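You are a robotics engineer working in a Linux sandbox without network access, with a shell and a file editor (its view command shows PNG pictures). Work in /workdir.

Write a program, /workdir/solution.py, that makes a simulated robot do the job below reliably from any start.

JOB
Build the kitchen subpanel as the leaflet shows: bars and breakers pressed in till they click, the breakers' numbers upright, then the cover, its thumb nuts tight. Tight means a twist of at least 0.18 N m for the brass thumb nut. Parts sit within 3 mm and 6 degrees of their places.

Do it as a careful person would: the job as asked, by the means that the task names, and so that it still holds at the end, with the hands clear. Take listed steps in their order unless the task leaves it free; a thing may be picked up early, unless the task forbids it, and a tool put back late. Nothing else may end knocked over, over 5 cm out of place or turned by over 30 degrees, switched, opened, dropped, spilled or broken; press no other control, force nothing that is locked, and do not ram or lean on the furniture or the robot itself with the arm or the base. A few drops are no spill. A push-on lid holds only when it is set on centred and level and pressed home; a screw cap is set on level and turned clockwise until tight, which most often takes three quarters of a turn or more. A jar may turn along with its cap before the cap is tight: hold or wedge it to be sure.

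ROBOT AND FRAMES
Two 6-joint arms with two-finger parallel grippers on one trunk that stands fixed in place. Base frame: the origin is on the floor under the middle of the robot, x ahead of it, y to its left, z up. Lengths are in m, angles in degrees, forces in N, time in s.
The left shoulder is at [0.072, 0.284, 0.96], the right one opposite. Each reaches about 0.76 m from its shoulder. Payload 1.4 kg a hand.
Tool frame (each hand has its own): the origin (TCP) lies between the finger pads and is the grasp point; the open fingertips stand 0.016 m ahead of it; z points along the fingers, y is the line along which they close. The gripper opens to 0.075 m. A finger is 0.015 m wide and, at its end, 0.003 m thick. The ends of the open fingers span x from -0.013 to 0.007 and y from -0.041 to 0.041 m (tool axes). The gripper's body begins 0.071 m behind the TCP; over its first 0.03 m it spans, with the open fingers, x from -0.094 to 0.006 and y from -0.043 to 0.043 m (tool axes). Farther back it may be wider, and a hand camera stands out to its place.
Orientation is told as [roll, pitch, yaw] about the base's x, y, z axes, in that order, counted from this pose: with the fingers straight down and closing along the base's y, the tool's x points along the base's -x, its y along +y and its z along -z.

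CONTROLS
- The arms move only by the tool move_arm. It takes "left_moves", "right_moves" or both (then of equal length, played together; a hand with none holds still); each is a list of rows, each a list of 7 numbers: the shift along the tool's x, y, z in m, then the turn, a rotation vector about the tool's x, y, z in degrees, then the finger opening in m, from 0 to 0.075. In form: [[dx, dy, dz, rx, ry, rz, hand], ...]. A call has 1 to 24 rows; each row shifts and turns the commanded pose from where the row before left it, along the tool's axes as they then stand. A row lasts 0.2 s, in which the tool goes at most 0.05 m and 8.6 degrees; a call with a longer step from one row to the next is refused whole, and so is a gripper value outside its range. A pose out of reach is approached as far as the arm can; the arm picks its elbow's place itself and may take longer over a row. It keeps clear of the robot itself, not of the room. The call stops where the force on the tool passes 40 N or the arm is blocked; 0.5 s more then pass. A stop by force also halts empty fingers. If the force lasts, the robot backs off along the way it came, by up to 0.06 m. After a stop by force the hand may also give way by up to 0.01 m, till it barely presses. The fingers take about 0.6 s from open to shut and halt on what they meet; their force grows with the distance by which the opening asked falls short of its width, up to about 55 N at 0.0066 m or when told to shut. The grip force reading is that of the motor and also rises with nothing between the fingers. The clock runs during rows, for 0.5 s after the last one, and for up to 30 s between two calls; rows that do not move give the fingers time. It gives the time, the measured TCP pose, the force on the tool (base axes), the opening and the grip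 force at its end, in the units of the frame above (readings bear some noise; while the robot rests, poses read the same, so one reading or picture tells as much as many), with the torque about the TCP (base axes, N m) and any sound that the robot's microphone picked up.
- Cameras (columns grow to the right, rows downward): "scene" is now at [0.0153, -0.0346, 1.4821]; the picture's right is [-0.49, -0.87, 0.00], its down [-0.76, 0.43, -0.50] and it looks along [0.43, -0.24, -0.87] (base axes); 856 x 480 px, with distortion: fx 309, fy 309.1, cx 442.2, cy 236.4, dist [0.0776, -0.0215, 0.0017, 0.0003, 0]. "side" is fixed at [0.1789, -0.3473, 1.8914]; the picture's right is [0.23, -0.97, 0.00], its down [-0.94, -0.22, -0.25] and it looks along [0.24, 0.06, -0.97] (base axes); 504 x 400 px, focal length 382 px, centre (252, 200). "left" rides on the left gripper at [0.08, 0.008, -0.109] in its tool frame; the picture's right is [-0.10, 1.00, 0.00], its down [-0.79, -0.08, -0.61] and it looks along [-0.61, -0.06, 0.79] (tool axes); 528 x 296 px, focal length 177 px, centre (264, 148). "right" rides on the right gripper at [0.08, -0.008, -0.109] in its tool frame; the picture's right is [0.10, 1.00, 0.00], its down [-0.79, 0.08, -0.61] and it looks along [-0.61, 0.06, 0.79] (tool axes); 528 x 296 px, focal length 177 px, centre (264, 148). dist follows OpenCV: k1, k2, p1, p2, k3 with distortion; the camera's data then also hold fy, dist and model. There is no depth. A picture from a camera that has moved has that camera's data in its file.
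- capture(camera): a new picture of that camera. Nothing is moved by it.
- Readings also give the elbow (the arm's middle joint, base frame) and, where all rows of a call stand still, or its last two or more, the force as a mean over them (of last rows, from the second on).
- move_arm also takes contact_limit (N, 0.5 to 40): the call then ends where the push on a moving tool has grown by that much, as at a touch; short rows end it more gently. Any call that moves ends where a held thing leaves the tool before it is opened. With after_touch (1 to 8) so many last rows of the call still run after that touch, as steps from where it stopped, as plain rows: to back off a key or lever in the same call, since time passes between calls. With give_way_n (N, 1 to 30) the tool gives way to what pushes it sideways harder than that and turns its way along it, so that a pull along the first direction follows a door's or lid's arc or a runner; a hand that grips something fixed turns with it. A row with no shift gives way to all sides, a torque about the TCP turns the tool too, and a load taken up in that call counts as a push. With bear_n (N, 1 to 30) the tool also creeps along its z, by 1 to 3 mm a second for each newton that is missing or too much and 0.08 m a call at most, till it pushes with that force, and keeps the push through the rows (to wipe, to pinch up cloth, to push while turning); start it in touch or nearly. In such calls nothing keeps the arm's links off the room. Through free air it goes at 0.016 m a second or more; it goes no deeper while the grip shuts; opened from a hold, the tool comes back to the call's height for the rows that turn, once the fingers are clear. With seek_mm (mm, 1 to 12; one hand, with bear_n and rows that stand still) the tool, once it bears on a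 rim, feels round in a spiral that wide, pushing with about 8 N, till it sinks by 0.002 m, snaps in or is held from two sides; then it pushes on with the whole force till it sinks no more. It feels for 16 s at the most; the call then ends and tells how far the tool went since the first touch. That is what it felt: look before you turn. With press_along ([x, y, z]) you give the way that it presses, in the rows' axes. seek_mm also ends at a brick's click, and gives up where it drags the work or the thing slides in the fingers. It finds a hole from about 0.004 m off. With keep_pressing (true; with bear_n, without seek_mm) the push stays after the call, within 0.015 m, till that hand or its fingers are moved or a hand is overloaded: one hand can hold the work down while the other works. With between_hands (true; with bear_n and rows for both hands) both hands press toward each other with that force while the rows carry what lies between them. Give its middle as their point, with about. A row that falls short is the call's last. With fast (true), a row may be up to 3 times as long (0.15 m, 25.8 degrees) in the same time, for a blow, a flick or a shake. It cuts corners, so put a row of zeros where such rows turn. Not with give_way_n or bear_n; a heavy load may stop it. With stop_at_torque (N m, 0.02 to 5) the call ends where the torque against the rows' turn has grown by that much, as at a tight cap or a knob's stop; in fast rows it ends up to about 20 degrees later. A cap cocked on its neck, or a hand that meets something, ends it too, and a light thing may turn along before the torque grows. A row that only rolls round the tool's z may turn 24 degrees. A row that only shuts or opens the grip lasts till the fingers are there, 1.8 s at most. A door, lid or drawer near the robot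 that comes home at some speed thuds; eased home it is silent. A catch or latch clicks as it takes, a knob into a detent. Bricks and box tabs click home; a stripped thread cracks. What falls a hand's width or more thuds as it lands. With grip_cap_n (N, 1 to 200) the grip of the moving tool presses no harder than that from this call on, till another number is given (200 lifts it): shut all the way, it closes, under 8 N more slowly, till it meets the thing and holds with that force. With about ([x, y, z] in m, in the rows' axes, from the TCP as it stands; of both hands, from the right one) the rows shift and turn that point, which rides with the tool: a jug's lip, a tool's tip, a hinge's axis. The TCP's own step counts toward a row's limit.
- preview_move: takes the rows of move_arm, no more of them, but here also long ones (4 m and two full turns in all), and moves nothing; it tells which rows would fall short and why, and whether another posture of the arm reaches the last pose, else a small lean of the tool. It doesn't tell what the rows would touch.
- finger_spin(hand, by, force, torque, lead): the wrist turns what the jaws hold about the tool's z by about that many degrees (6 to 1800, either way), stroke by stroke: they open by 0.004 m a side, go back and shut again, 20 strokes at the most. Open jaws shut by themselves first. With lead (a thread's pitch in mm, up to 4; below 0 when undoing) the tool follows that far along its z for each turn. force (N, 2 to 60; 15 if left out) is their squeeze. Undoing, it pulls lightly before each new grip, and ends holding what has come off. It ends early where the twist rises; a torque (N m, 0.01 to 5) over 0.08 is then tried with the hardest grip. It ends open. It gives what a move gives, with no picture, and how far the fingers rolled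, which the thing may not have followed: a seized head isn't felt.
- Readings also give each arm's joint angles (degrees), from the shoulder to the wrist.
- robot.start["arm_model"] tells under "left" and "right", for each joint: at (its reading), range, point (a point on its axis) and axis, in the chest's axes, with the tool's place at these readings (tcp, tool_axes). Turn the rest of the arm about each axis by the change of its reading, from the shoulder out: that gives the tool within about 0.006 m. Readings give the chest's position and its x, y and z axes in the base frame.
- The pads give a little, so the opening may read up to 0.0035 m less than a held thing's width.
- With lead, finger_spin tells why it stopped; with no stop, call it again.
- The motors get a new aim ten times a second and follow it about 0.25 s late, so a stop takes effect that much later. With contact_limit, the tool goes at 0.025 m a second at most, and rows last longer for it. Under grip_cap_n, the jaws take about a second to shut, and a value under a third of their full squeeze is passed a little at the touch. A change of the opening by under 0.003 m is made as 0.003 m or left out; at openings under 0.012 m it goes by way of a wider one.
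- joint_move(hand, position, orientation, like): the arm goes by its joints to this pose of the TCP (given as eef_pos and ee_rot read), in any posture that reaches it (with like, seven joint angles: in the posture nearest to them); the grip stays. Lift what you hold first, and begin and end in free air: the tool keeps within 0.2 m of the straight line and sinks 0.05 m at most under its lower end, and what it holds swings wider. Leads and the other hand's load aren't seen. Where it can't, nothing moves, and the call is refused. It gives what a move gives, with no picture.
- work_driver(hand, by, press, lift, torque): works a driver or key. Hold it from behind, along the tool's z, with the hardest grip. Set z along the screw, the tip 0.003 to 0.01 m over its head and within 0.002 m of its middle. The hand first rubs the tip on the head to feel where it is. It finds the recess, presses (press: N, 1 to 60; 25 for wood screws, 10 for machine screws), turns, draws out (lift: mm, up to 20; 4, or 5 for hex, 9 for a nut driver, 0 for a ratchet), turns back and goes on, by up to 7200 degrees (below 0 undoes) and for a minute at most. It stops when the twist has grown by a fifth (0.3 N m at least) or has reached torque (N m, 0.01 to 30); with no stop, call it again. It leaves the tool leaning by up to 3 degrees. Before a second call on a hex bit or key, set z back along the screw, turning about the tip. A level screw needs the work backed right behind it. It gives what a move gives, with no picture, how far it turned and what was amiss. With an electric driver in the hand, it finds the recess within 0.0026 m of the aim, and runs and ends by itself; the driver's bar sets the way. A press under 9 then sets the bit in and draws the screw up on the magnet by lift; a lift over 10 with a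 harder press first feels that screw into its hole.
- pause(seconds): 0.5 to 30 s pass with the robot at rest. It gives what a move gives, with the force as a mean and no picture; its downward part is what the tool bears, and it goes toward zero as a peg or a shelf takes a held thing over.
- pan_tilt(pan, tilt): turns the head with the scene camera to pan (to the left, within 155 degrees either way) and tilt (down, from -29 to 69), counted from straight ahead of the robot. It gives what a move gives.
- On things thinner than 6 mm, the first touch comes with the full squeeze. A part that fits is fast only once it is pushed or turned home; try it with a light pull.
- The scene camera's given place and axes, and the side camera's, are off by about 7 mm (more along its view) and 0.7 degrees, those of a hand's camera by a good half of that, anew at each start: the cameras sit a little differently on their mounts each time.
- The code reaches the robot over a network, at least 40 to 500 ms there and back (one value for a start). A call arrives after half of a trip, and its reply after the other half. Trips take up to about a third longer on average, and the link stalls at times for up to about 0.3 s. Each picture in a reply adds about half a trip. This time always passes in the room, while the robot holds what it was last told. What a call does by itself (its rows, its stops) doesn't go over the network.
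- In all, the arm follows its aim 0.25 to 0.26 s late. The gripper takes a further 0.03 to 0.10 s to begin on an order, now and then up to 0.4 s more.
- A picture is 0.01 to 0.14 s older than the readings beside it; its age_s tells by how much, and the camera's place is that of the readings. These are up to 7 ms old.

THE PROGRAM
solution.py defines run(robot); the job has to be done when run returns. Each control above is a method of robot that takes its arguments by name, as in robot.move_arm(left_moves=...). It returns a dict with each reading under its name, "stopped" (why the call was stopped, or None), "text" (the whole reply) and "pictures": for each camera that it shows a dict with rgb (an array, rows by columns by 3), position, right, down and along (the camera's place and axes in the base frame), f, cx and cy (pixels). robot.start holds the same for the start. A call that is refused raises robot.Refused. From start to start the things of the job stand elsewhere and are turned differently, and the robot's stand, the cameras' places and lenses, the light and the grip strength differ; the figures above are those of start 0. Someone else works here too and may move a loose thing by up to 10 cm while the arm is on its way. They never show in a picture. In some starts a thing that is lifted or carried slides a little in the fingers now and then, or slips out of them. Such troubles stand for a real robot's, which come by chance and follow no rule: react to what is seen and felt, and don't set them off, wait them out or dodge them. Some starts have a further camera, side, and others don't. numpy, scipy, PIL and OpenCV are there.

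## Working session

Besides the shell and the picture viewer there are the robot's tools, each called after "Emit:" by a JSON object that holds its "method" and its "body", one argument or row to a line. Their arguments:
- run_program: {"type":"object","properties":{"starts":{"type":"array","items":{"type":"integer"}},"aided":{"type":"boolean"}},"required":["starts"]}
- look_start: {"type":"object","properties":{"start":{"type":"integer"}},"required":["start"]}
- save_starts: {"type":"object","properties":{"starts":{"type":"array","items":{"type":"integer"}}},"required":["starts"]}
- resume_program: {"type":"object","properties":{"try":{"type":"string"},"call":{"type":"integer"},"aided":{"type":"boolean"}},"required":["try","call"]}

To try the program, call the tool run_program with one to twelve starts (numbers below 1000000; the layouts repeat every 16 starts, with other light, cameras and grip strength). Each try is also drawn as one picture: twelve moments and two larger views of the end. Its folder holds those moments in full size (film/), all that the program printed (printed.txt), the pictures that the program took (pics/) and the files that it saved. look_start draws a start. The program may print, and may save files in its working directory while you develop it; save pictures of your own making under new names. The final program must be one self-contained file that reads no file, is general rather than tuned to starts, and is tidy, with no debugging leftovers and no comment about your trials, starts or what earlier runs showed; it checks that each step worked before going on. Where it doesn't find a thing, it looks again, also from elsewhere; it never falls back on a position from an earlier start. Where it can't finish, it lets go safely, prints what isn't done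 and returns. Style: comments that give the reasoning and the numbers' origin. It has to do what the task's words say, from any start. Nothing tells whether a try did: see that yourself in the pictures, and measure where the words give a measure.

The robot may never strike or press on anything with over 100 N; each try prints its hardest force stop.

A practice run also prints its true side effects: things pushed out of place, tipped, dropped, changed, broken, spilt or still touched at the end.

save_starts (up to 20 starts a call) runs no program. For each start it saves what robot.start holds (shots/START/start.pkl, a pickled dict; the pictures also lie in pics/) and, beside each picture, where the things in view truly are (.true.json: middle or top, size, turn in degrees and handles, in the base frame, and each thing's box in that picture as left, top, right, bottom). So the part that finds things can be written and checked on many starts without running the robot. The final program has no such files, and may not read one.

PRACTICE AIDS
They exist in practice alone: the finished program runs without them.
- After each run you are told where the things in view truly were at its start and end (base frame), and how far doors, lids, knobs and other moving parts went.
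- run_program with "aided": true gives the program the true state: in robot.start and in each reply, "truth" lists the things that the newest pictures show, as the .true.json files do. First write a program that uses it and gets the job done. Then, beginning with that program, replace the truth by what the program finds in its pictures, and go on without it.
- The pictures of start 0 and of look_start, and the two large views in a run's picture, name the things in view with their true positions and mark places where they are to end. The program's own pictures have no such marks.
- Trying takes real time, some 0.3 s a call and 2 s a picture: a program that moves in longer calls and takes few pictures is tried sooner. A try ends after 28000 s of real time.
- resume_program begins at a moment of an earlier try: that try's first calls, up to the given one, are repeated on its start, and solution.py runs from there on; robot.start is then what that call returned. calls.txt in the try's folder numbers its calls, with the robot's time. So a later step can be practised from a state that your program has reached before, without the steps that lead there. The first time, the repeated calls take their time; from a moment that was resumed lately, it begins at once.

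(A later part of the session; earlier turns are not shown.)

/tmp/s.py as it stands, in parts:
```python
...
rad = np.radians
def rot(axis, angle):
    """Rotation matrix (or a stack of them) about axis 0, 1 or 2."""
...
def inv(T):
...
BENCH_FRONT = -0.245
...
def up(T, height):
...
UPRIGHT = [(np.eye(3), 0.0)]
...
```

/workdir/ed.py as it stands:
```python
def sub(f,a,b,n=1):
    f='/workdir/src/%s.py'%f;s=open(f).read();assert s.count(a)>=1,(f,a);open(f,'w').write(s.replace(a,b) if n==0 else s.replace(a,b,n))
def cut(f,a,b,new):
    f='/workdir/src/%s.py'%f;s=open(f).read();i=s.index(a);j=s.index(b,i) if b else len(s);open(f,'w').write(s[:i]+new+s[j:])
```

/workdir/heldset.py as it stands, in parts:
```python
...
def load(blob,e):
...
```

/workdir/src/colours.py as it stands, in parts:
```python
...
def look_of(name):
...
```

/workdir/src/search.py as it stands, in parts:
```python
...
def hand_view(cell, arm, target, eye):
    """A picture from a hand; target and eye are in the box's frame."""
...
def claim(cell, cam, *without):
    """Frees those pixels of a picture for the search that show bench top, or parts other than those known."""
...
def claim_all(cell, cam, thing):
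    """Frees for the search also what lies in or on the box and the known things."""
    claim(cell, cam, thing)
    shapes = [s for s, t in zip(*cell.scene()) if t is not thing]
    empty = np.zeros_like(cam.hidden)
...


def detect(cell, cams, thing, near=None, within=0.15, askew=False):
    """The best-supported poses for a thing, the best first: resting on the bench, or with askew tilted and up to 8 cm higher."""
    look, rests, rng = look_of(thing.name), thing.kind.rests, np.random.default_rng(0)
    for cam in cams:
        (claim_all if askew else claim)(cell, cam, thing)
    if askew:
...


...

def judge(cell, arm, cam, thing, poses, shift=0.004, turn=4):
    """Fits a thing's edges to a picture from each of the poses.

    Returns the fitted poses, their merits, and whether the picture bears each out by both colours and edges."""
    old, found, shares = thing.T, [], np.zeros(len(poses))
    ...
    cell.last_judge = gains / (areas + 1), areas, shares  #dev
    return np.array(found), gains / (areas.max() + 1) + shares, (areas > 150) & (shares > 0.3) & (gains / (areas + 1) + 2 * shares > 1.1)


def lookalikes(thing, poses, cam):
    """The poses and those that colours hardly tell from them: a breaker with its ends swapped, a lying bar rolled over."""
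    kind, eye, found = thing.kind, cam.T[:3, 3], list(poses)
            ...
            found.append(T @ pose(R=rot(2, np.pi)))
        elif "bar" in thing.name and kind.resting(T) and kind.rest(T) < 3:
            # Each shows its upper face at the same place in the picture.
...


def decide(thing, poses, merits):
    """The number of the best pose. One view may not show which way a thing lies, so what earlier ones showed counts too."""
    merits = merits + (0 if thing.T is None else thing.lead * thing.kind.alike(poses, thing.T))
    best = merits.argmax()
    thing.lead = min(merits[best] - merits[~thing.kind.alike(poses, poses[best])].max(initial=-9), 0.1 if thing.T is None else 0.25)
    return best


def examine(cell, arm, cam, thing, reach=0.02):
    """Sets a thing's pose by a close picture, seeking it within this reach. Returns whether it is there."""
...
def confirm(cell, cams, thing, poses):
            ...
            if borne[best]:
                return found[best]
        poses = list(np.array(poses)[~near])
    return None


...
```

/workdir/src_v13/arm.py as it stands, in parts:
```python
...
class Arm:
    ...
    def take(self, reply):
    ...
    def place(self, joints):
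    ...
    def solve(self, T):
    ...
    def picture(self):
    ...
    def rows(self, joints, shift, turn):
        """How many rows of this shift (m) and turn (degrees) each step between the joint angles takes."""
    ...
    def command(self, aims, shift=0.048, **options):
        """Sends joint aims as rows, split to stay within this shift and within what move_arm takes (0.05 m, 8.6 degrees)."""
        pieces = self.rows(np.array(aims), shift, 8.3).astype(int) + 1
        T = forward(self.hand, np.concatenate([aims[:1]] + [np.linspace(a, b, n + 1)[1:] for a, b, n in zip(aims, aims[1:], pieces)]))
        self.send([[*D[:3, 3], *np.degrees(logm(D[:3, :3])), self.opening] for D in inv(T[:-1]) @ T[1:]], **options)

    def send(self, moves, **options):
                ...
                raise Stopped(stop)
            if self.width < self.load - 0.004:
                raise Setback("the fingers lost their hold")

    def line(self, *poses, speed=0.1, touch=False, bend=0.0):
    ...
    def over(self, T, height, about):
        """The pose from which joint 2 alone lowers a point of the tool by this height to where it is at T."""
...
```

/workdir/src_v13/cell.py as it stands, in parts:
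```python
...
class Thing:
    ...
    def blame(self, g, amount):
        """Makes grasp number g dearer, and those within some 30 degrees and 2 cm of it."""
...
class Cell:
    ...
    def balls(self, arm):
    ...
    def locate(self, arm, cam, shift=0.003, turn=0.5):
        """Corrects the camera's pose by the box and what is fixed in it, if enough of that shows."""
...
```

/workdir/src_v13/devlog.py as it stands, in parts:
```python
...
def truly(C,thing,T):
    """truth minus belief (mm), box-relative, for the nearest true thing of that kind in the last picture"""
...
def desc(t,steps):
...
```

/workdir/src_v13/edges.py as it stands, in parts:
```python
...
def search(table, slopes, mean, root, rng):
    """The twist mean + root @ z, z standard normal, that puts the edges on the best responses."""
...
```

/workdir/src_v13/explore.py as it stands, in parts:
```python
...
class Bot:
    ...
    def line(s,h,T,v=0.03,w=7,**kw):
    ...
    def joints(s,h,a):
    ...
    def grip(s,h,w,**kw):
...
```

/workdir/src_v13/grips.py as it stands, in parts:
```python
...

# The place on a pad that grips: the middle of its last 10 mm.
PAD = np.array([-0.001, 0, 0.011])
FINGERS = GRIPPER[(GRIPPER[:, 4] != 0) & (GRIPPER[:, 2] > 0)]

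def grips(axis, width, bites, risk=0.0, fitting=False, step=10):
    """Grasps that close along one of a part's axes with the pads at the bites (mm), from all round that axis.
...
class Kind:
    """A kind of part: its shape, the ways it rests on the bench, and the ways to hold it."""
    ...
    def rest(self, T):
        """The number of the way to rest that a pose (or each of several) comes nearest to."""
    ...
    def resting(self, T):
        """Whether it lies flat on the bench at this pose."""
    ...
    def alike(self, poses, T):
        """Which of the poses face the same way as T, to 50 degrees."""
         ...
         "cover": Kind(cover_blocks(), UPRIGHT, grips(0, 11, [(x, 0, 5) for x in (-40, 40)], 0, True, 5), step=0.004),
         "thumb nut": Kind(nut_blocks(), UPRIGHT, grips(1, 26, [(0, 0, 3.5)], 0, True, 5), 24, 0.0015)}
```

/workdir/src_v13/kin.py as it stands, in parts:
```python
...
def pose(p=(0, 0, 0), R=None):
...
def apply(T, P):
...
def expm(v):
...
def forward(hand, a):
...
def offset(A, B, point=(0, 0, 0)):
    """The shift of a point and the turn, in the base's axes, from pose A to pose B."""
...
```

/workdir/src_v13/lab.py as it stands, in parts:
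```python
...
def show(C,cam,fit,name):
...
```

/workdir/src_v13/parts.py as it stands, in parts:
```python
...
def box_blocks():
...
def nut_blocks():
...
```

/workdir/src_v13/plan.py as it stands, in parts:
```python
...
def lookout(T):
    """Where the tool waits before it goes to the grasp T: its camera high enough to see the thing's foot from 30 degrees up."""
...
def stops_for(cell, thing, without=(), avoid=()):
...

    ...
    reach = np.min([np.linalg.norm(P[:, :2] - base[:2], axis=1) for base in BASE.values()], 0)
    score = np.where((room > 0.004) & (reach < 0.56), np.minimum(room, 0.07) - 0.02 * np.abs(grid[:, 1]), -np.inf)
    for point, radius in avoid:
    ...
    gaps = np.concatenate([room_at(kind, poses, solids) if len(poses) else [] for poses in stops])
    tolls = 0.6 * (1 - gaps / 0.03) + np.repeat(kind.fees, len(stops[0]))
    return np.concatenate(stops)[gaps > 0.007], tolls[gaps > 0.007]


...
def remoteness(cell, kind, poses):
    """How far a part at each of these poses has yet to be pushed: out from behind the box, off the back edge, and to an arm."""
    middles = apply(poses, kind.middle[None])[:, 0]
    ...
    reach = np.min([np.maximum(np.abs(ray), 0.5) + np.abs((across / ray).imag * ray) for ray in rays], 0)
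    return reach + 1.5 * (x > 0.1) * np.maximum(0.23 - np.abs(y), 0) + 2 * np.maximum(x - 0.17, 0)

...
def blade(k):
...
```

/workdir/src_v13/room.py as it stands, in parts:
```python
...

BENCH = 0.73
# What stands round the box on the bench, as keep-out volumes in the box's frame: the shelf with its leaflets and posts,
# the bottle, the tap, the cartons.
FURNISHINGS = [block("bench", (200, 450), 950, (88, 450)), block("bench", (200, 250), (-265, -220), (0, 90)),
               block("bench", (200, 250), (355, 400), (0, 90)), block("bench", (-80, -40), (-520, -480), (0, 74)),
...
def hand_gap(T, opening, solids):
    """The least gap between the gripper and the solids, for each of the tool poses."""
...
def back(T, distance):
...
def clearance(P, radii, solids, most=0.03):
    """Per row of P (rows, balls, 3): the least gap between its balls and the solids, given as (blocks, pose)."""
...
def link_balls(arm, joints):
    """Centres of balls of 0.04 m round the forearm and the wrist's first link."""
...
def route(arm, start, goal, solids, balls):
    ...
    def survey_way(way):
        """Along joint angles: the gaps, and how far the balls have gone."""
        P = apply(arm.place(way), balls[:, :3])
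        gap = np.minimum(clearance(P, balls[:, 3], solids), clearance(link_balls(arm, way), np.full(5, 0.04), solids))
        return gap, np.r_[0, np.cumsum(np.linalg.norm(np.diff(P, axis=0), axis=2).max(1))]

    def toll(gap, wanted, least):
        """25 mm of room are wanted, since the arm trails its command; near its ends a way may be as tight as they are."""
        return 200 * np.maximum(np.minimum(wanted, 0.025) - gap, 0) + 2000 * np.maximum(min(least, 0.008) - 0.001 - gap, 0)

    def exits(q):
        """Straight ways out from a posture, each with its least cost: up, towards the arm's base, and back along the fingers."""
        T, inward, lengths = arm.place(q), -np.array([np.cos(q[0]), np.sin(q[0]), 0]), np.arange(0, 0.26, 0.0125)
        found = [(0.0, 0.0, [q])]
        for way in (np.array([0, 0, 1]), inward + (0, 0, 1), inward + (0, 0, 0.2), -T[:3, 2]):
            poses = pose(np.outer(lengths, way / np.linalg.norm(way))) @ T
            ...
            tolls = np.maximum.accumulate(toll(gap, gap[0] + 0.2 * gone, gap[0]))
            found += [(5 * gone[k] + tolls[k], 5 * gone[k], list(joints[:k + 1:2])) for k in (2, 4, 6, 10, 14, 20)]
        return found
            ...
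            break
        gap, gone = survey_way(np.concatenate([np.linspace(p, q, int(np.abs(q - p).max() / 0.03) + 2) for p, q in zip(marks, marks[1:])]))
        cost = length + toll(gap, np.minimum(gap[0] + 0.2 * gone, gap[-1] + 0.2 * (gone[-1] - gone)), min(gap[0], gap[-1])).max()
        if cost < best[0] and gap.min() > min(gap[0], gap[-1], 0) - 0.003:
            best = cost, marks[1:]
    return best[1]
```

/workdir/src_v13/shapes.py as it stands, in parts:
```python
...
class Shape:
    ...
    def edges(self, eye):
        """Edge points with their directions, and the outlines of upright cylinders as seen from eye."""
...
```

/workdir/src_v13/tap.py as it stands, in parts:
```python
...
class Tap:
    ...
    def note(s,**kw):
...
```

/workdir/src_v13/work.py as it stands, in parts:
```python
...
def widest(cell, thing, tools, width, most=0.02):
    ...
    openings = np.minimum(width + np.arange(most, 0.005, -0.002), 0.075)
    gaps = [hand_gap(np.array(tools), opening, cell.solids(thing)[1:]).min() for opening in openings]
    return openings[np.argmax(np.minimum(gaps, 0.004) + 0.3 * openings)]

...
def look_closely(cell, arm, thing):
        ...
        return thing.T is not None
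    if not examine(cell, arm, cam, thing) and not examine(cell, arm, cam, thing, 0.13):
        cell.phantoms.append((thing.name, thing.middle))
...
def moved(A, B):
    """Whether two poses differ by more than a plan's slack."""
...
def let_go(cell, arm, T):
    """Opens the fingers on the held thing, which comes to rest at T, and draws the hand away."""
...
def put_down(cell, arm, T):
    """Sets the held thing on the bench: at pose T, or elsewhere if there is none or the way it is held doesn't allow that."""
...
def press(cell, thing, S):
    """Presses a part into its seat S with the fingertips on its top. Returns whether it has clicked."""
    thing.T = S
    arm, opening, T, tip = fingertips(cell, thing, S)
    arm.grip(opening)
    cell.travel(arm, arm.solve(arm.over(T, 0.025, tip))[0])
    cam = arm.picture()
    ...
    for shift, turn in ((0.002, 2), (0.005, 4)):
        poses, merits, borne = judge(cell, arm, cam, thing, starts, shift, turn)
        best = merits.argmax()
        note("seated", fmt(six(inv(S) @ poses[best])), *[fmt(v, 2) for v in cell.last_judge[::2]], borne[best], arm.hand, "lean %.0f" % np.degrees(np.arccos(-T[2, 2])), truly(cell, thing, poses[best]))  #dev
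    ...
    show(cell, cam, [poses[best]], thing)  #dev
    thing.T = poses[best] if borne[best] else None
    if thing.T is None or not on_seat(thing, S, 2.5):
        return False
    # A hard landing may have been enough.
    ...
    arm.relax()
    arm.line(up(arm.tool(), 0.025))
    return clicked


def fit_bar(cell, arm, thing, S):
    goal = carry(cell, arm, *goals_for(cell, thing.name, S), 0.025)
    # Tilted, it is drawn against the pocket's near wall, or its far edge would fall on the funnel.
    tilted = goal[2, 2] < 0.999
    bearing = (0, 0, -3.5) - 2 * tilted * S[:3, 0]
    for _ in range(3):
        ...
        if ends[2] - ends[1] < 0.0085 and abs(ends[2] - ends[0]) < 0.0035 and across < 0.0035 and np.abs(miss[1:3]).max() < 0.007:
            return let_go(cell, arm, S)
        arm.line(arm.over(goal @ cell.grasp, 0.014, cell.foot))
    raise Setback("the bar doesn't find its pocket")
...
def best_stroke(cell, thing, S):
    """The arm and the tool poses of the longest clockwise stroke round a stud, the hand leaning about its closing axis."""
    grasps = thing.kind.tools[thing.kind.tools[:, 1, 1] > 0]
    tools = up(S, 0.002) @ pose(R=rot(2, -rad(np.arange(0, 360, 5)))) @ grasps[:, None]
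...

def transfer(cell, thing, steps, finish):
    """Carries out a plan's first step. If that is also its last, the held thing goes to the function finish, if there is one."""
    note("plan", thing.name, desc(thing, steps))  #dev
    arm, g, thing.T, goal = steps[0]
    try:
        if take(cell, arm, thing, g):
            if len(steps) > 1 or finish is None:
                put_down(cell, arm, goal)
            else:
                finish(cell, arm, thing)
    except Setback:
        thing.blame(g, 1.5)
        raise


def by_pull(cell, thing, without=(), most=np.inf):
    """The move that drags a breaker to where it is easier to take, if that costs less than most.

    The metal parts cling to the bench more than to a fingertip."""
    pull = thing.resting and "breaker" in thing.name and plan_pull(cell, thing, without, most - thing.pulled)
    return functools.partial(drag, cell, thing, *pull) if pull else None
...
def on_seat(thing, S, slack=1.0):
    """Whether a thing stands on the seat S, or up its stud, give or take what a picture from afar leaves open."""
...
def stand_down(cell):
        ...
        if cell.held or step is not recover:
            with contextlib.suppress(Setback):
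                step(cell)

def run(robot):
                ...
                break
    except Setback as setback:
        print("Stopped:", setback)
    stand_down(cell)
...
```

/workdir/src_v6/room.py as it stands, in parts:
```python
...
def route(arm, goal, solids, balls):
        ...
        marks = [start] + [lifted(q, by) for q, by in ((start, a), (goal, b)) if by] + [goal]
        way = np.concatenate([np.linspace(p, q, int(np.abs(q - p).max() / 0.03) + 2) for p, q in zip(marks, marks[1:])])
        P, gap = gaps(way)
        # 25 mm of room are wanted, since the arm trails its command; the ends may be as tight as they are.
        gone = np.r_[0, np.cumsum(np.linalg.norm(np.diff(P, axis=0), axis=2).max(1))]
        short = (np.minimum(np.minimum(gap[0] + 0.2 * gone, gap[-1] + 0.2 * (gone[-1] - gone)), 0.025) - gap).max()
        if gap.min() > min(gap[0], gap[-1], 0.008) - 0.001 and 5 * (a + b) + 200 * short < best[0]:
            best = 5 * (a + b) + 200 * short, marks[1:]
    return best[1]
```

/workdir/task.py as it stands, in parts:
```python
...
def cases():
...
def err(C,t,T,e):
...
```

```bash
cd /workdir && cat > e52.py <<'E'
from ed import *
# widest: never an opening that collides
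sub('work','''    gaps = [hand_gap(np.array(tools), opening, cell.solids(thing)[1:]).min() for opening in openings]
    return openings[np.argmax(np.minimum(gaps, 0.004) + 0.3 * openings)]''','''    gaps = np.array([hand_gap(np.array(tools), opening, cell.solids(thing)[1:]).min() for opening in openings])
    return openings[np.argmax(np.minimum(gaps, 0.004) + 0.3 * openings - 10 * np.maximum(0.001 - gaps, 0))]''')
# stale aim
sub('arm','''            if self.width < self.load - 0.004:
                raise''','''            if self.width < self.load - 0.004:
                self.aim = self.read
                raise''')
sub('arm','''        pieces = self.rows(np.array(aims), shift, 8.3).astype(int) + 1
        T = forward(self.hand, np.concatenate([aims[:1]] + [np.linspace(a, b, n + 1)[1:] for a, b, n in zip(aims, aims[1:], pieces)]))
''','''        for limits in ((shift, 8.3), (0.0495, 8.55)):
            pieces = self.rows(np.array(aims), *limits).astype(int) + 1
            aims = np.concatenate([aims[:1]] + [np.linspace(a, b, n + 1)[1:] for a, b, n in zip(aims, aims[1:], pieces)])
        T = forward(self.hand, aims)
''')
sub('work','''            with contextlib.suppress(Setback):
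                step(cell)''','''            with contextlib.suppress(Setback, cell.robot.Refused):
                step(cell)''')
sub('work','''    except Setback as setback:
        print("Stopped:", setback)''','''    except (Setback, robot.Refused) as setback:
        print("Stopped:", setback)''')
# tilted bar
sub('work','''def fit_bar(cell, arm, thing, S):''','''def stand_up(cell, arm, S):
    """Lets a tilted bar drop between the barely opened fingers, and tips it onto its foot with the near one."""
    cell.held.T, cell.held = S, None
    arm.grip(0.018)
    arm.grip(0.028)
    tool = arm.tool()
    tip = apply(tool, (0, -0.014 * np.sign(tool[:3, 1] @ S[:3, 0]), 0.015))
    # The fingertip stops 2 mm short of the upright bar's face; the hand leans on a little, for the sake of its reach.
    end = pose(apply(S, (-0.009, apply(inv(S), tip)[1], 0.017)), expm(-rad(4) * S[:3, 1])) @ pose(-tip) @ tool
    arm.line(end, speed=0.025, touch=True)
    note("stood up", mmd(offset(end, arm.tool())), fmt(apply(inv(S), tip) * 1e3), "spare %.0f" % (arm.solve(up(end, 0.012))[1] * 1e3))  #dev
    arm.line(up(end, 0.012), lookout(end), speed=0.06)


def fit_bar(cell, arm, thing, S):''')
sub('work','''            return let_go(cell, arm, S)
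        arm.line(arm.over(goal @ cell.grasp, 0.014, cell.foot))''','''            return (stand_up if tilted else let_go)(cell, arm, S)
        arm.line(arm.over(goal @ cell.grasp, 0.014, cell.foot))''')
# commit to plans
cut('work','def transfer(','def by_pull(','''def transfer(cell, thing, steps, finish):
    """Carries out a plan as long as it holds. In its last step the held thing goes to the function finish, if there is one."""
    note("plan", thing.name, desc(thing, steps))  #dev
    thing.T = steps[0][2]
    for left, (arm, g, start, goal) in enumerate(steps, 1 - len(steps)):
        try:
            if thing.T is None or moved(thing.T, start) or not take(cell, arm, thing, g):
                return
            # Each use makes a grasp a little dearer, so that plans can't go round in a circle.
            thing.blame(g, 0.1)
            if left or finish is None:
                put_down(cell, arm, goal)
            else:
                finish(cell, arm, thing)
        except Setback:
            thing.blame(g, 1.5)
            raise


''')
# grope
sub('search','''def judge(cell, arm, cam, thing, poses, shift=0.004, turn=4):
    """Fits a thing's edges to a picture from each of the poses.

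    Returns the fitted poses, their merits, and whether the picture bears each out by both colours and edges."""''','''def judge(cell, arm, cam, thing, poses, shift=0.004, turn=4, colours=1.0):
    """Fits a thing's edges to a picture from each of the poses.

    Returns the fitted poses, their merits (the colours weighted so), and whether both colours and edges bear each out."""''')
sub('search','''    return np.array(found), gains / (areas.max() + 1) + shares, (areas > 150) & (shares > 0.3) & (gains / (areas + 1) + 2 * shares > 1.1)
''','''    # A bar has so many edges that up to half of them find a match in a wrong pose.
    least = [0.56 if "bar" in thing.name and not thing.kind.resting(T) else 0.3 for T in found]
    borne = (areas > 150) & (shares > least) & (gains / (areas + 1) + 2 * shares > 1.1)
    return np.array(found), colours * gains / (areas.max() + 1) + shares, borne


def alight(cell, cam, thing, T):
    """The nearest pose along the line of sight at which a thing at T comes to touch: one picture hardly tells its distance."""
    ray, depths = apply(T, thing.kind.middle) - cam.T[:3, 3], np.arange(-0.04, 0.04, 0.0015)
    poses, points, solids = pose(np.outer(depths, ray / np.linalg.norm(ray))) @ T, thing.shape.points[::3], cell.solids(thing)
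    # A breaker's foot has a slot for its blade.
    solids[1] = [b for b in box_blocks() if "breaker" not in thing.name or b[2] != "copper"], cell.box
    free = clearance(apply(poses, points), np.zeros(len(points)), solids, 0.003) > -0.0012
    touches = np.nonzero(free[:-1] & ~free[1:])[0]
    return poses[touches[np.abs(depths[touches]).argmin()]] if len(touches) else T


def grope(cell, arm, cam, thing, poses):
    """The pose, near the given ones, of a thing that may lie askew; None if the picture bears none out."""
    def turned(T, axis, angles):
        middle = apply(T, thing.kind.middle)
        return [pose(middle, expm(rad(angle) * axis)) @ pose(-middle) @ T for angle in angles]

    T, long, best = poses[0], thing.kind.size.argmax(), (-np.inf,)
    # Most often it has rolled over, or slid along its length.
    poses = [*poses, *turned(T, T[:3, long], (30, -30, 65, -65)), *(pose(np.outer((0.009, -0.009), T[:3, long])) @ T)]
    for _ in range(3):
        found, merits, borne = judge(cell, arm, cam, thing, [T] + [alight(cell, cam, thing, T) for T in poses], 0.004, 6, 0.25)
        second, first = merits.argsort()[-2:]
        best = max(best, (merits[first], found[first], borne[first]), key=lambda option: option[0])
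        T = best[1]
        poses = [T, found[second], *turned(T, T[:3, long], (20, -20)), *turned(T, np.eye(3)[2], (10, -10))]
    note("grope", thing.name, "%.2f" % best[0], best[2], fmt(six(inv(cell.box) @ T), 0), truly(cell, thing, T))  #dev
    show(cell, cam, [T], thing)  #dev
    return T if best[2] else None


def examine_askew(cell, arm, cam, thing):
    """Sets the pose of a thing that may lie askew by a close picture. Returns whether it is there."""
    T = grope(cell, arm, cam, thing, [thing.T] + detect(cell, [cam], thing, thing.middle, 0.04, True)[:4])
    thing.T = thing.T if T is None else T
    return T is not None
''')
sub('search','''    claim(cell, cam, thing)
    poses = lookalikes(thing, [thing.T] + detect''','''    if not thing.resting and examine_askew(cell, arm, cam, thing):
        return True
    poses = lookalikes(thing, [thing.T] + detect''')
sub('search','''                return found[best]
        poses =''','''                return found[best]
        if not thing.kind.resting(poses[0]) and (T := grope(cell, None, cams[shown.argmax()], thing, rivals)) is not None:
            return T
        poses =''')
sub('work','''    if not examine(cell, arm, cam, thing) and not examine(cell, arm, cam, thing, 0.13):''','''    if not (examine(cell, arm, cam, thing) or examine(cell, arm, cam, thing, 0.13) or thing.resting and examine_askew(cell, arm, cam, thing)):''')
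E
python e52.py; grep -n "def block" -A8 src/shapes.py; grep -n "def disc" -A6 src/shapes.py; sed -n '/^class Look/,$p' src/colours.py
```

```text
18:def block(paint, x, y, z, axis=-1):
19-    """A box by its spans in mm (one number: that far either way); with axis, the cylinder inside it."""
20-    spans = np.array([(-s, s) if np.isscalar(s) else sorted(s) for s in (x, y, z)]) / 1000
21-    return spans[:, 0], spans[:, 1], PAINTS.index(paint), axis
22-
23-
24-def disc(paint, x, y, r, z):
25-    return block(paint, (x - r, x + r), (y - r, y + r), z, 2)
26-
24:def disc(paint, x, y, r, z):
25-    return block(paint, (x - r, x + r), (y - r, y + r), z, 2)
26-
27-
28-def frame(paint, x, y, z, width):
29-    """Four blocks that make a rim with these outer spans."""
30-    (x0, x1), (y0, y1) = [(-s, s) if np.isscalar(s) else sorted(s) for s in (x, y)]
class Look:
    """What a shape looks like from each of 218 directions: points spread evenly over its outline, with their paints.

    The first MARKS of them lie on its telltale paint."""
    MARKS, POINTS = 32, 112

    def __init__(self, shape, paint):
        self.shape, self.paint = shape, PAINTS.index(paint)
        self.middle, self.radius = (shape.low + shape.high) / 2, np.linalg.norm(shape.high - shape.low) / 2
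        self.points, self.paints = np.zeros((343, self.POINTS, 3), np.float32), np.zeros((343, self.POINTS), int)
        self.areas, self.normals = np.zeros((343, self.POINTS), np.float32), np.zeros_like(self.points)
        n = np.arange(2500)
        spiral = self.radius * np.sqrt(n / len(n))[:, None] * np.c_[np.cos(2.39996 * n), np.sin(2.39996 * n)]
        for k, cell in enumerate(np.indices((7, 7, 7)).reshape(3, -1).T - 3):
            if np.abs(cell).max() == 3:
                eye = self.middle + cell / np.linalg.norm(cell)
                rays = self.middle + spiral @ scipy.linalg.null_space(cell[None]).T - eye
                dist, paints, normals = shape.cast(eye, rays)
                for marks, span in ((True, slice(self.MARKS)), (False, slice(self.MARKS, None))):
                    hits = np.nonzero(np.isfinite(dist) & ((paints == self.paint) == marks))[0]
                    if len(hits):
                        some = hits[np.linspace(0, len(hits) - 1, len(self.paints[k, span])).astype(int)]
                        self.points[k, span], self.paints[k, span] = eye + rays[some] * dist[some, None], paints[some]
                        self.normals[k, span] = normals[some]
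                        self.areas[k, span] = np.pi * self.radius ** 2 * len(hits) / len(n) / len(some)

    def direction(self, eyes):
        v = eyes - self.middle
        return ((3 * v / np.abs(v).max(-1, keepdims=True)).round().astype(int) + 3) @ (49, 7, 1)

    def score(self, cams, poses):
        """Per pose: how much of the pictures bears it out, less what speaks against it, and how much of it is in view."""
        scores, shown = np.zeros(len(poses)), np.zeros(len(poses))
        for cam in cams:
            T = (inv(cam.T) @ poses).astype(np.float32)
            mid = apply(T, self.middle[None])[:, 0]
            near = np.nonzero((mid[:, 2] > 0.03) & (np.abs(cam.pixels(mid) - cam.c) < cam.c + 20).all(1))[0]
            k = self.direction(inv(T[near])[:, :3, 3])
            Q = apply(T[near], self.points[k])
            u, v = np.moveaxis((cam.pixels(Q) + 0.5).astype(np.int32), -1, 0)
            inside = (u >= 0) & (u < cam.w) & (v >= 0) & (v < cam.h)
            u, v = u * inside, v * inside
            # Near pictures count for more than far ones, and the telltale paint for three times its area.
            weights = self.areas[k] * inside * (Q[..., 2] < cam.free[v, u]) * (cam.f[0] / np.linalg.norm(mid[near], axis=1))[:, None]
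            weights[:, :self.MARKS] *= 3
            side = (self.normals[k] @ poses[near, 2, :3, None].astype(np.float32))[..., 0] < 0.5
            scores[near] += (weights * (cam.odds[v, u, 2 * self.paints[k] + side] / np.float32(100) - cam.explained[v, u])).sum(1)
            shown[near] += weights.sum(1)
        return scores, shown

    def seeds(self, cams, rests, count, rng):
        """Resting poses that put a point of the telltale paint on a pixel that looks like it."""
        masks = [cv2.morphologyEx(((cam.odds[..., 2 * self.paint] / 100 - cam.explained > 0.4) & (cam.free > 0)).astype(np.uint8),
                                  cv2.MORPH_OPEN, np.ones((2, 2))) for cam in cams]
        shares, found = np.sqrt([mask.sum() for mask in masks]), [np.zeros((0, 4, 4))]
        for cam, mask, share in zip(cams, masks, shares):
            if share:
                n = int(count * share / shares.sum()) + 1
                uv = rng.choice(np.argwhere(mask)[:, ::-1], n)
                T = pose((0, 0, BENCH), rot(2, rng.uniform(-np.pi, np.pi, n))) @ rng.choice(rests, n)
                k = self.direction(self.middle - (cam.rays(uv)[:, None] @ T[:, :3, :3])[:, 0])
                P = apply(T, self.points[k, rng.integers(self.MARKS, size=n)][:, None])[:, 0]
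                found.append(pose(cam.on_plane(uv, P[:, 2]) - P) @ T)
        return np.concatenate(found)

    def climb(self, cams, poses, rng, keep=6, normal=(0, 0, 1)):
        """Takes the best few poses that are well apart to the nearest summits, within the plane of this normal (zero: freely).

        Returns poses, scores and agreements."""
        along = np.outer(normal, normal)
        freedom = scipy.linalg.block_diag(np.eye(3) - along, 1.5 / self.radius * (along if along.any() else np.eye(3)))
        best = foremost(poses, self.score(cams, poses)[0], keep, self.radius / 2)
        for step in self.radius * np.array([0.16, 0.12, 0.08, 0.05, 0.03, 0.015]):
            moves = rng.normal(size=(len(best), 40, 6)) * step * (np.arange(40) > 0)[:, None] @ freedom
            mid, turns = apply(best, self.middle[None]), Rotation.from_rotvec(moves[..., 3:].reshape(-1, 3)).as_matrix()
            tried = pose(mid + moves[..., :3], turns.reshape(-1, 40, 3, 3)) @ pose(-mid) @ best[:, None]
            scores = self.score(cams, tried.reshape(-1, 4, 4))[0].reshape(len(best), -1)
            best = tried[np.arange(len(best)), scores.argmax(1)]
        scores, shown = self.score(cams, best)
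        order = np.argsort(-scores)
        return best[order], scores[order], (scores / (shown + 1e-9))[order]


TELLTALE = {"cover": "yellow", "green breaker": "green", "red breaker": "red", "blue breaker": "blue", "white breaker": "white",
            "ground bar": "brass", "neutral bar": "tin", "thumb nut": "nut"}


@functools.cache
def look_of(name):
    return Look(KINDS[name].shape, TELLTALE[name])
```

```bash
cd /workdir && cat > e53.py <<'E'
from ed import *
sub('search','''b[2] != "copper"]''','''PAINTS[b[2]] != "copper"]''')
# nuts on side / upside down
sub('grips','''         "thumb nut": Kind(nut_blocks(), UPRIGHT, grips(1, 26, [(0, 0, 3.5)], 0, True, 5), 24, 0.0015)}''',
'''         "thumb nut": Kind(nut_blocks(), UPRIGHT + [(rot(1, rad(a)), fee) for a, fee in ((90, 2.0), (-90, 2.0), (180, np.inf))],
                           grips(1, 26, [(0, 0, 3.5)], 0, True, 5) + grips(1, 26, [(0, 0, 10)], 0.5, step=15), 24, 0.0015)}''')
sub('work','''    grasps = thing.kind.tools[thing.kind.tools[:, 1, 1] > 0]''','''    grasps = thing.kind.tools[thing.kind.final & (thing.kind.tools[:, 1, 1] > 0)]''')
sub('search','''    look, rests, rng = look_of(thing.name), thing.kind.rests, np.random.default_rng(0)
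''','''    # Only a fall leaves a thing in one of its dear ways to rest.
    look, rests, rng = look_of(thing.name), thing.kind.rests[thing.strayed | (thing.kind.fees < 1)], np.random.default_rng(0)
''')
sub('search','''    """The poses and those that colours hardly tell from them: a breaker with its ends swapped, a lying bar rolled over."""''',
'''    """The poses and those that colours hardly tell from them: a breaker's or fallen nut's ends swapped, a lying bar rolled over."""''')
sub('search','''        elif "bar" in thing.name and kind.resting(T)''','''        elif "nut" in thing.name and thing.strayed:
            found.append(T @ pose(kind.middle, rot(0, np.pi)) @ pose(-kind.middle))
        elif "bar" in thing.name and kind.resting(T)''')
sub('search','''    merits = merits + (0 if thing.T is None else thing.lead * thing.kind.alike(poses, thing.T))
''','''    merits = merits + (0 if thing.T is None else thing.lead * thing.kind.alike(poses, thing.T))
    merits -= 0.05 * (thing.kind.fees[thing.kind.rest(poses)] > 1)
''')
# brink
sub('room','''        """Along joint angles: the gaps, and how far the balls have gone."""
        P = apply(arm.place(way), balls[:, :3])
        gap = np.minimum(clearance(P, balls[:, 3], solids), clearance(link_balls(arm, way), np.full(5, 0.04), solids))
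        return gap, np.r_[0, np.cumsum(np.linalg.norm(np.diff(P, axis=0), axis=2).max(1))]
''','''        """Along joint angles: the gaps, and how far the balls have gone."""
        P = apply(arm.place(way), balls[:, :3])
        gap = np.minimum(clearance(P, balls[:, 3], solids), clearance(link_balls(arm, way), np.full(5, 0.04), solids))
        return gap, np.r_[0, np.cumsum(np.linalg.norm(np.diff(P, axis=0), axis=2).max(1))]

    def brink(way):
        """The running cost of carrying a thing where it would tumble off the bench: it does so about as far as it falls."""
        P = apply(inv(solids[0][1]) @ arm.place(way), PAD[None])[:, 0]
        peril = np.clip((BENCH_FRONT + 0.04 + 0.7 * P[1:, 2] - P[1:, 0]) / 0.12, 0, 1) * (arm.load > 0)
        return np.r_[0, np.cumsum(40 * peril * np.linalg.norm(np.diff(P, axis=0), axis=1))]
''')
sub('room','''up, towards the arm's base, and back along the fingers."""''','''up, towards or from the arm's base, back along the fingers."""''')
sub('room','''inward + (0, 0, 0.2), -T[:3, 2]):''','''inward + (0, 0, 0.2), -T[:3, 2], *[(0, 0, 1) - inward] * (arm.load > 0)):''')
sub('room','''            found += [(5 * gone[k] + tolls[k], 5 * gone[k], list(joints[:k + 1:2])) for k in (2, 4, 6, 10, 14, 20)]''',
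'''            found += [(5 * gone[k] + tolls[k], 5 * gone[k], list(joints[:k + 1:2])) for k in (2, 4, 6, 10, 14, 20)]''')
sub('room','''        gap, gone = survey_way(np.concatenate([np.linspace(p, q, int(np.abs(q - p).max() / 0.03) + 2) for p, q in zip(marks, marks[1:])]))
        cost = length + toll(gap, np.minimum(gap[0] + 0.2 * gone, gap[-1] + 0.2 * (gone[-1] - gone)), min(gap[0], gap[-1])).max()
        if cost < best[0] and gap.min() > min(gap[0], gap[-1], 0) - 0.003:
            best = cost, marks[1:]
''','''        way = np.concatenate([np.linspace(p, q, int(np.abs(q - p).max() / 0.03) + 2) for p, q in zip(marks, marks[1:])])
        if least + (risk := brink(way)) < best[0] - 0.1:
            gap, gone = survey_way(way)
            cost = length + risk + toll(gap, np.minimum(gap[0] + 0.2 * gone, gap[-1] + 0.2 * (gone[-1] - gone)), min(gap[0], gap[-1])).max()
            if cost < best[0] and gap.min() > min(gap[0], gap[-1], 0) - 0.003:
                best = cost, marks[1:]
''')
sub('room','''        """The running cost of carrying a thing where it would tumble off the bench: it does so about as far as it falls."""''','''        """The cost of carrying a thing where it would tumble off the bench: it tumbles about as far as it falls."""''')
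sub('room','''        return np.r_[0, np.cumsum(40 * peril * np.linalg.norm(np.diff(P, axis=0), axis=1))]''','''        return 40 * peril @ np.linalg.norm(np.diff(P, axis=0), axis=1)''')
sub('room','''BENCH = 0.73
''','''BENCH = 0.73
# The place on a pad that grips: the middle of its last 10 mm.
PAD = np.array([-0.001, 0, 0.011])
''')
sub('grips','''# The place on a pad that grips: the middle of its last 10 mm.
PAD = np.array([-0.001, 0, 0.011])
''','')
# stops farther from the edge
sub('plan','''np.minimum(room, 0.07) - 0.02 * np.abs(grid[:, 1]), -np.inf)''','''np.minimum(room, 0.07) - 0.02 * np.abs(grid[:, 1]) - brink / 3, -np.inf)''')
sub('plan','''    score = np.where((room > 0.004)''','''    brink = np.maximum(BENCH_FRONT + 0.12 - grid[:, 0], 0)
    score = np.where((room > 0.004)''')
sub('plan','''    tolls = 0.6 * (1 - gaps / 0.03) + np.repeat(kind.fees, len(stops[0]))
    return np.concatenate(stops)[gaps > 0.007], tolls[gaps > 0.007]''','''    tolls, stops = 0.6 * (1 - gaps / 0.03) + np.repeat(kind.fees, len(stops[0])), np.concatenate(stops)
    tolls += 15 * np.maximum(BENCH_FRONT + 0.12 - (inv(cell.box) @ stops)[:, 0, 3], 0)
    return stops[gaps > 0.007], tolls[gaps > 0.007]''')
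# remoteness
sub('plan','''    """How far a part at each of these poses has yet to be pushed: out from behind the box, off the back edge, and to an arm."""''',
'''    """How far a part at each of these poses has yet to be pushed: from behind and beside the box, off the back edge, to an arm."""''')
sub('plan','''    return reach + 1.5 * (x > 0.1) * np.maximum(0.23 - np.abs(y), 0) + 2 * np.maximum(x - 0.17, 0)''',
'''    aside = np.hypot(np.maximum(np.abs(x) - 0.1, 0), np.maximum(np.abs(y) - 0.15, 0))
    return reach + 1.5 * (x > 0.1) * np.maximum(0.23 - np.abs(y), 0) + 2 * np.maximum(x - 0.17, 0) + 3 * np.maximum(0.045 - aside, 0)''')
# press
sub('work','''    """Presses a part into its seat S with the fingertips on its top. Returns whether it has clicked."""
    thing.T = S
''','''    """Presses a part into its seat S with the fingertips on its top. Returns whether it has clicked.

    One that turns out to stand askew is left so; one that is known to is pressed as the last resort."""
    known, thing.T = [] if on_seat(thing, S) else [thing.T], S
''')
sub('work','''        poses, merits, borne = judge(cell, arm, cam, thing, starts, shift, turn)
        best = merits.argmax()''','''        poses, merits, borne = judge(cell, arm, cam, thing, [*starts, *known], shift, turn)
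        best = merits.argmax()''')
sub('work','''    thing.T = poses[best] if borne[best] else None
    if thing.T is None or not on_seat(thing, S, 2.5):
        return False''','''    thing.T = poses[best] if borne[best] else grope(cell, arm, cam, thing, [*known, S])
    if thing.T is None or not on_seat(thing, S, 2.5 if known else 1.3):
        return False''')
sub('work','''    arm.line(up(arm.tool(), 0.025))
    return clicked
''','''    arm.line(up(arm.tool(), 0.025))
    if not clicked:
        # From the front it doesn't show if the part stands too far back.
        x, y, z = apply(inv(cell.box), thing.middle)
        for cam in hand_view(cell, arm, (x, y, z), (x - 0.01, 0.8 * y, 0.21)):
            T = grope(cell, arm, cam, thing, [thing.T, S])
            thing.T = thing.T if T is None else T
    return clicked
''')
E
python e53.py; cat > task3.py <<'E'
from task import *
for run,n,blob,e in cases():
    C,arm,cam=load(blob,e);t=[t for t in C.things if t.name=='ground bar'][0];C.locate(arm,cam);t0=time.time()
    import search;search.note=lambda *a,**k:print(a[2],end=' ')
    print(run[-3:],n,end=' ')
    ok=examine_askew(C,arm,cam,t);print(ok,err(C,t,t.T,e),'%.1fs'%(time.time()-t0))
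E
python task3.py
```

```text
124 96 1.25 True err [1 -1 2] tilt 55/67 yaw 90/90 8.1s
124 111 1.28 True err [1 -2 -2] tilt 48/45 yaw 92/90 8.3s
124 123 0.67 False err [1 -10 -7] tilt 124/45 yaw 73/90 7.3s
124 134 0.65 False err [-6 3 7] tilt 128/45 yaw 62/90 6.4s
124 181 1.26 True err [2 0 -2] tilt 50/45 yaw 84/90 6.0s
124 206 1.24 True err [2 -1 1] tilt 54/66 yaw 90/90 7.0s
124 217 1.27 True err [1 -2 -1] tilt 50/46 yaw 91/90 7.6s
124 244 1.28 True err [3 -11 0] tilt 34/46 yaw 89/90 6.8s
124 289 1.21 True err [3 -1 2] tilt 29/46 yaw 89/90 7.3s
119 260 1.20 True err [1 -0 2] tilt 55/67 yaw 90/90 7.8s
119 271 1.41 True err [0 -1 0] tilt 48/51 yaw 90/90 7.4s
119 290 1.18 True err [-1 0 1] tilt 81/80 yaw 89/90 7.8s
119 303 1.08 True err [-0 -1 -1] tilt 50/46 yaw 91/90 6.8s
120 191 1.22 True err [-1 0 0] tilt 2/0 yaw 109/107 7.7s
120 207 1.20 True err [-1 0 -0] tilt 4/0 yaw 110/108 8.0s
120 224 0.84 True err [-12 8 -3] tilt 145/53 yaw 93/90 6.9s
t62 86 1.09 True err [0 -1 -1] tilt 23/21 yaw 91/90 7.6s
```

```bash
cd /workdir && python - <<'E'
from ed import *
sub('search','''(30, -30, 65, -65))''','''(30, -30, 65, -65, 100, -100))''')
E
python task3.py | awk '{print}' | cut -c1-70 | grep -v "True err \[-\?[0-3] -\?[0-3] -\?[0-3]\]"; cat > t4.py <<'E'
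from task import *
import search
for run,n,blob,e in cases():
  if (run[-3:],n) in (('124',123),('124',134),('120',224)):
    C,arm,cam=load(blob,e);t=[t for t in C.things if t.name=='ground bar'][0];C.locate(arm,cam)
    print(run,n,'believed',err(C,t,t.T,e))
    for T in detect(C,[cam],t,t.middle,0.04,True): print('   det',err(C,t,T,e))
E
python t4.py
```

```text
124 123 0.67 False err [1 -10 -7] tilt 124/45 yaw 73/90 6.8s
124 134 0.65 False err [-6 3 7] tilt 128/45 yaw 62/90 6.8s
124 244 1.28 True err [3 -11 0] tilt 34/46 yaw 89/90 5.2s
120 224 0.84 True err [-12 8 -3] tilt 145/53 yaw 93/90 6.9s
045_start124 123 believed err [1 -10 -7] tilt 124/45 yaw 73/90
   det err [0 35 -13] tilt 39/45 yaw 92/90
   det err [1 -36 20] tilt 66/45 yaw 91/90
   det err [-6 8 -11] tilt 99/45 yaw 89/90
   det err [-1 -25 9] tilt 75/45 yaw 93/90
045_start124 134 believed err [-6 3 7] tilt 128/45 yaw 62/90
   det err [4 -7 5] tilt 23/45 yaw 90/90
   det err [-0 35 -3] tilt 64/45 yaw 99/90
   det err [9 -5 -3] tilt 150/45 yaw 93/90
   det err [-5 -8 -3] tilt 153/45 yaw 90/90
045_start120 224 believed err [-33 -14 -10] tilt 0/53 yaw 91/90
   det err [-5 -20 3] tilt 43/53 yaw 74/90
   det err [-14 4 -0] tilt 113/53 yaw 88/90
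   det err [12 19 -12] tilt 46/53 yaw 70/90
   det err [7 -14 -6] tilt 85/53 yaw 71/90
   det err [-22 1 16] tilt 112/53 yaw 130/90
   det err [-21 -35 14] tilt 96/53 yaw 90/90
```

```bash
cd /workdir && python - <<'E'
from ed import *
cut('search','''    # Most often it has rolled over''','''    note("grope"''','''    # Most often it has rolled over, or slid along its length.
    for rolls, turns, slides in (((30, -30, 65, -65), (), (9, -9)), ((20, -20, 55, -55), (12, -12), ()), ((15, -15), (8, -8), (10, -10))):
        poses = [*poses, *turned(T, T[:3, long], rolls), *turned(T, np.eye(3)[2], turns), *[pose(s * T[:3, long] / 1000) @ T for s in slides]]
        found, merits, borne = judge(cell, arm, cam, thing, [T] + [alight(cell, cam, thing, T) for T in poses], 0.004, 6, 0.25)
        order = np.argsort(-merits)
        best = max(best, (merits[order[0]], found[order[0]], borne[order[0]]), key=lambda option: option[0])
        T, poses = best[1], found[order[:3]]
''')
E
python task3.py | cut -c1-70 | grep -v "True err \[-\?[0-3] -\?[0-3] -\?[0-3]\]"
```

```text
124 123 0.73 False err [1 -10 -7] tilt 124/45 yaw 73/90 7.5s
124 134 0.65 False err [-6 3 7] tilt 128/45 yaw 62/90 7.9s
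124 244 1.26 True err [3 -11 1] tilt 34/46 yaw 89/90 7.6s
120 224 0.93 True err [-11 -2 -3] tilt 133/53 yaw 93/90 7.8s
```

```bash
cd /workdir && cat heldset.py | head -30; python nn.py 045_start114 1200 1330 'watch|saved|down|close' | cut -c1-170 | head -40; python ev.py 045_start124 1380 1700 | cut -c1-900
```

```text
import sys,os,pickle,glob
os.environ['OPENBLAS_NUM_THREADS']='1'
sys.path[:0]=['/workdir/src','/workdir']
from work import *
import dev
cv2.setNumThreads(1)
def load(blob,e):
    C=pickle.loads(blob);[t.__dict__.setdefault('lead',0.) for t in C.things];arm=C.arms[e['cam']=='right'];arm.robot=dev.Replay(e);return C,arm,arm.picture()
def truth_in_tool(C,arm,cam,e):
    """true centre in the tool frame, whether the box was located"""
    ok=C.locate(arm,cam) is not None;t=C.held;tool=arm.tool();m=apply(tool@inv(C.anchor),t.kind.middle)
    c=[apply(C.box@inv(TRUEBOX(C)),x['centre']) for x in e['truth'] if t.name.split()[0] in x['name'] and 'centre' in x]
    return (apply(inv(tool),min(c,key=lambda c:np.linalg.norm(c-m))) if c else None),ok
if __name__=='__main__':
    out=[]
    for f in sorted(glob.glob('data/held_*.pk')):
        for pics in pickle.load(open(f,'rb')):
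            G=None;cs=[]
            for blob,e in pics:
                C,arm,cam=load(blob,e);G=C.anchor if G is None else G;C.anchor=G
                c,ok=truth_in_tool(C,arm,cam,e)
                if c is not None: cs.append((e['n'],c-apply(inv(G),C.held.kind.middle),ok,-arm.tool()[2,:3]))
            if cs:
                out.append((f[-5:-3],C.held.name,G,cs))
                good=[c for c in cs if c[2]] or cs;d=good[0][1]
                if np.hypot(d[0],d[2])>.0055: print(f[-5:-3],cs[0][0],C.held.name[:5],'xyz'[np.abs(G[:3,1]).argmax()],' '.join(fmt(c[1]*1e3,0)+'?'*(not c[2]) for c in cs[:3]),'g0',fmt(-(C.held.T@G)[2,[0,2]],1),'g',fmt(cs[0][3][[0,2]],1),'pad-mid',fmt((apply(inv(G),C.held.kind.middle)-PAD)[[0,2]]*1e3,0))
    pickle.dump(out,open('data/heldtruth.pk','wb'));print(len(out))
def snaps(run):
    S={};f=open(glob.glob('runs/%s*/snap.pk'%run)[0],'rb')
    while True:
1205 cover [-0.5 -0.4 0.6 0.1 -0.1 -0.2] [0.50 0.85] [0.8] T[0.0 -1.0 0.2]
1208 cover [-0.6 -0.6 0.8 -0.0 -0.7 -0.1] [0.63 0.85] [0.8 1.1] T[0.0 -1.0 0.2]
1208 next thumb nut 5.7 0.0
1208 plan thumb nut U[332 -58]-ly35/35-U
1212 examine thumb nut [1.56] [0.77] [499] 0 True [-2 -1 0 0 0 0] lead 0.25
1217 gripped [-0.9 1.3 1.3 -0.5 0.4 -0.3] w 24.4 of 26.0, open 46 [0 0 20]
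1218 carry to 11 4.1
1239 felt (0, 5) -2.6 inf elev 28
1255 felt (0, 0) -2.8 -0.2 elev 28
1271 felt (2, 0) -6.5 -4.3 elev 28
1292 felt (-2, 0) -1.9 -0.5 elev 28
1303 felt (1, -2) -3.2 -1.0 elev 28
1324 felt (1, 2) -2.5 -0.3 elev 28
```

```bash
cd /workdir && python ev.py 045_start114 880 1210 | cut -c1-700; python ev.py 045_start124 1200 1400 | cut -c1-600; python nn.py 045_start124 1434 1470 'saved' | cut -c1-170|head -20; python cl.py 045_start124 1443 1466 | cut -c1-150
```

```text
045_start114 P28 890:NOTFAST P28 907:NOTFASTx2 919:WHUlx30/30Uly30/30U 930:!fingers missed 935:NOTFAST 935:WHUlx20/20Uly30/30U 938:replan P27 955:NOTFAST P28 968:NOTFAST P27 983:NOTFAST P29 1000:NOTFAST 1000:WHUlx39/40Uly30/30U 1010:NOMOVE 1027:WHUlx31/30Uly30/30U d 1049:WHUly30/30U P28* 1102:WHSrx30/60Ury20/20U d 1120:WHUry20/20U P14* 1168:COUlx25/25U d 1205:coverx2 1208:THUly35/35U 


1434 cover [0.4 -0.8 0.6 0.1 0.4 -0.1] [0.63 0.87] [1.2] T[1.0 -1.0 0.2]
1437 cover [0.6 -0.9 0.6 0.0 0.5 -0.3] [0.47 0.77] [1.2 1.1] T[1.0 -1.0 0.2]
1437 next thumb nut 3.5 0.0
1437 plan thumb nut U[351 70]-ly35/35-U
1442 examine thumb nut [1.58] [0.95] [501] 0 True [-5 2 0 0 0 -0] lead 0.25
1442 close located 257 0.82 [1.0 -2.4 0.6] [-0.2 0.8 -0.6]
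1446 gripped [1.4 1.8 -0.3 -0.4 0.2 -0.5] w 24.4 of 26.0, open 46 [0 0 20]
1447 carry to 7 1.8
1448 SETBACK thumb nut stopped in row 10 (left hand): the held thing left the tool
1456 find thumb nut True 4 [-172 114 0 0 0 151]
1456 next thumb nut 3.5 0.0
1456 plan thumb nut U[369 120]-ly35/35-U
1459 examine thumb nut [0.41 0.43 0.33] [0.51 0.53 0.43] [479] 1 True [1 -3 0 0 0 -28] lead 0.25
1459 close located 937 0.78 [-1.9 0.1 -1.2] [0.2 0.7 -0.2]
1464 gripped [1.1 -2.6 -1.1 0.3 0.0 0.4] w 25.2 of 26.0, open 46 [0 0 20]
1465 carry to 19 1.9
1466 SETBACK thumb nut the fingers lost their hold
1466 SETBACK thumb nut row 1 steps farther than a row can; nothing moved
1466 SETBACK thumb nut row 1 steps farther than a row can; nothing moved
1466 SETBACK thumb nut row 1 steps farther than a row can; nothing moved
1443 l 1  [335, 48, 794] [1, 33, -142] w45.8/46 g0 F [-1, 2, 1]  
1444 l 4  [355, 57, 766] [1, 33, -142] w45.8/46 g0 F [-2, 1, 3]  
1445 l 3  [357, 58, 746] [2, 33, -141] w45.8/46 g0 F [-2, 4, 3]  
1446 l 1  [357, 59, 746] [2, 33, -141] w24.4/0 g55 F [-1, 2, 2]  
1447 l 2  [356, 62, 772] [2, 33, -141] w24.4/0 g55 F [2, -2, -3]  
1448 l 24  [382, 166, 783] [16, 13, -73] w0.0/0 g42 F [1, 0, 0]  row 10 (left hand): the held thing left the tool; the comma
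1449 l 1  [382, 166, 784] [16, 13, -73] w0.0/0 g42 F [1, 0, 0]  
1450 l 4  [382, 167, 824] [16, 13, -73] w0.0/0 g42 F [1, -1, -3]  
1451 l 9  [410, 159, 879] [0, 9, -12] w0.0/0 g42 F [-2, 0, 0]  
1452 capture left
1453 l 4  [378, 229, 899] [-20, -1, -3] w0.0/0 g42 F [5, -1, 0]  
1454 capture left
1455 l 7  [371, 124, 901] [9, -6, 28] w0.0/0 g42 F [-4, 2, -1]  
1456 capture left
1457 l 1  [371, 123, 902] [9, -6, 29] w46.4/46 g0 F [-1, 0, -1]  
1458 l 10  [384, 140, 804] [-2, 36, 76] w46.4/46 g0 F [1, -1, 3]  
1459 capture left
1460 l 1  [384, 140, 804] [-2, 36, 76] w46.4/46 g0 F [0, 0, 2]  
1461 l 4  [374, 121, 772] [-1, 37, 78] w46.4/46 g0 F [3, 0, -1]  
1462 l 2  [374, 119, 772] [-2, 37, 77] w46.4/46 g0 F [0, 0, 2]  
1463 l 3  [376, 119, 754] [-2, 37, 77] w46.4/46 g0 F [-1, 1, 3]  
1464 l 1  [377, 118, 754] [-2, 37, 77] w25.2/0 g55 F [-1, 0, 1]  
1465 l 2  [376, 118, 782] [-2, 37, 77] w25.2/0 g55 F [3, 0, -3]  
1466 l 12  [635, 135, 851] [-4, 38, 102] w14.8/0 g55 F [-12, 0, 0]  
```

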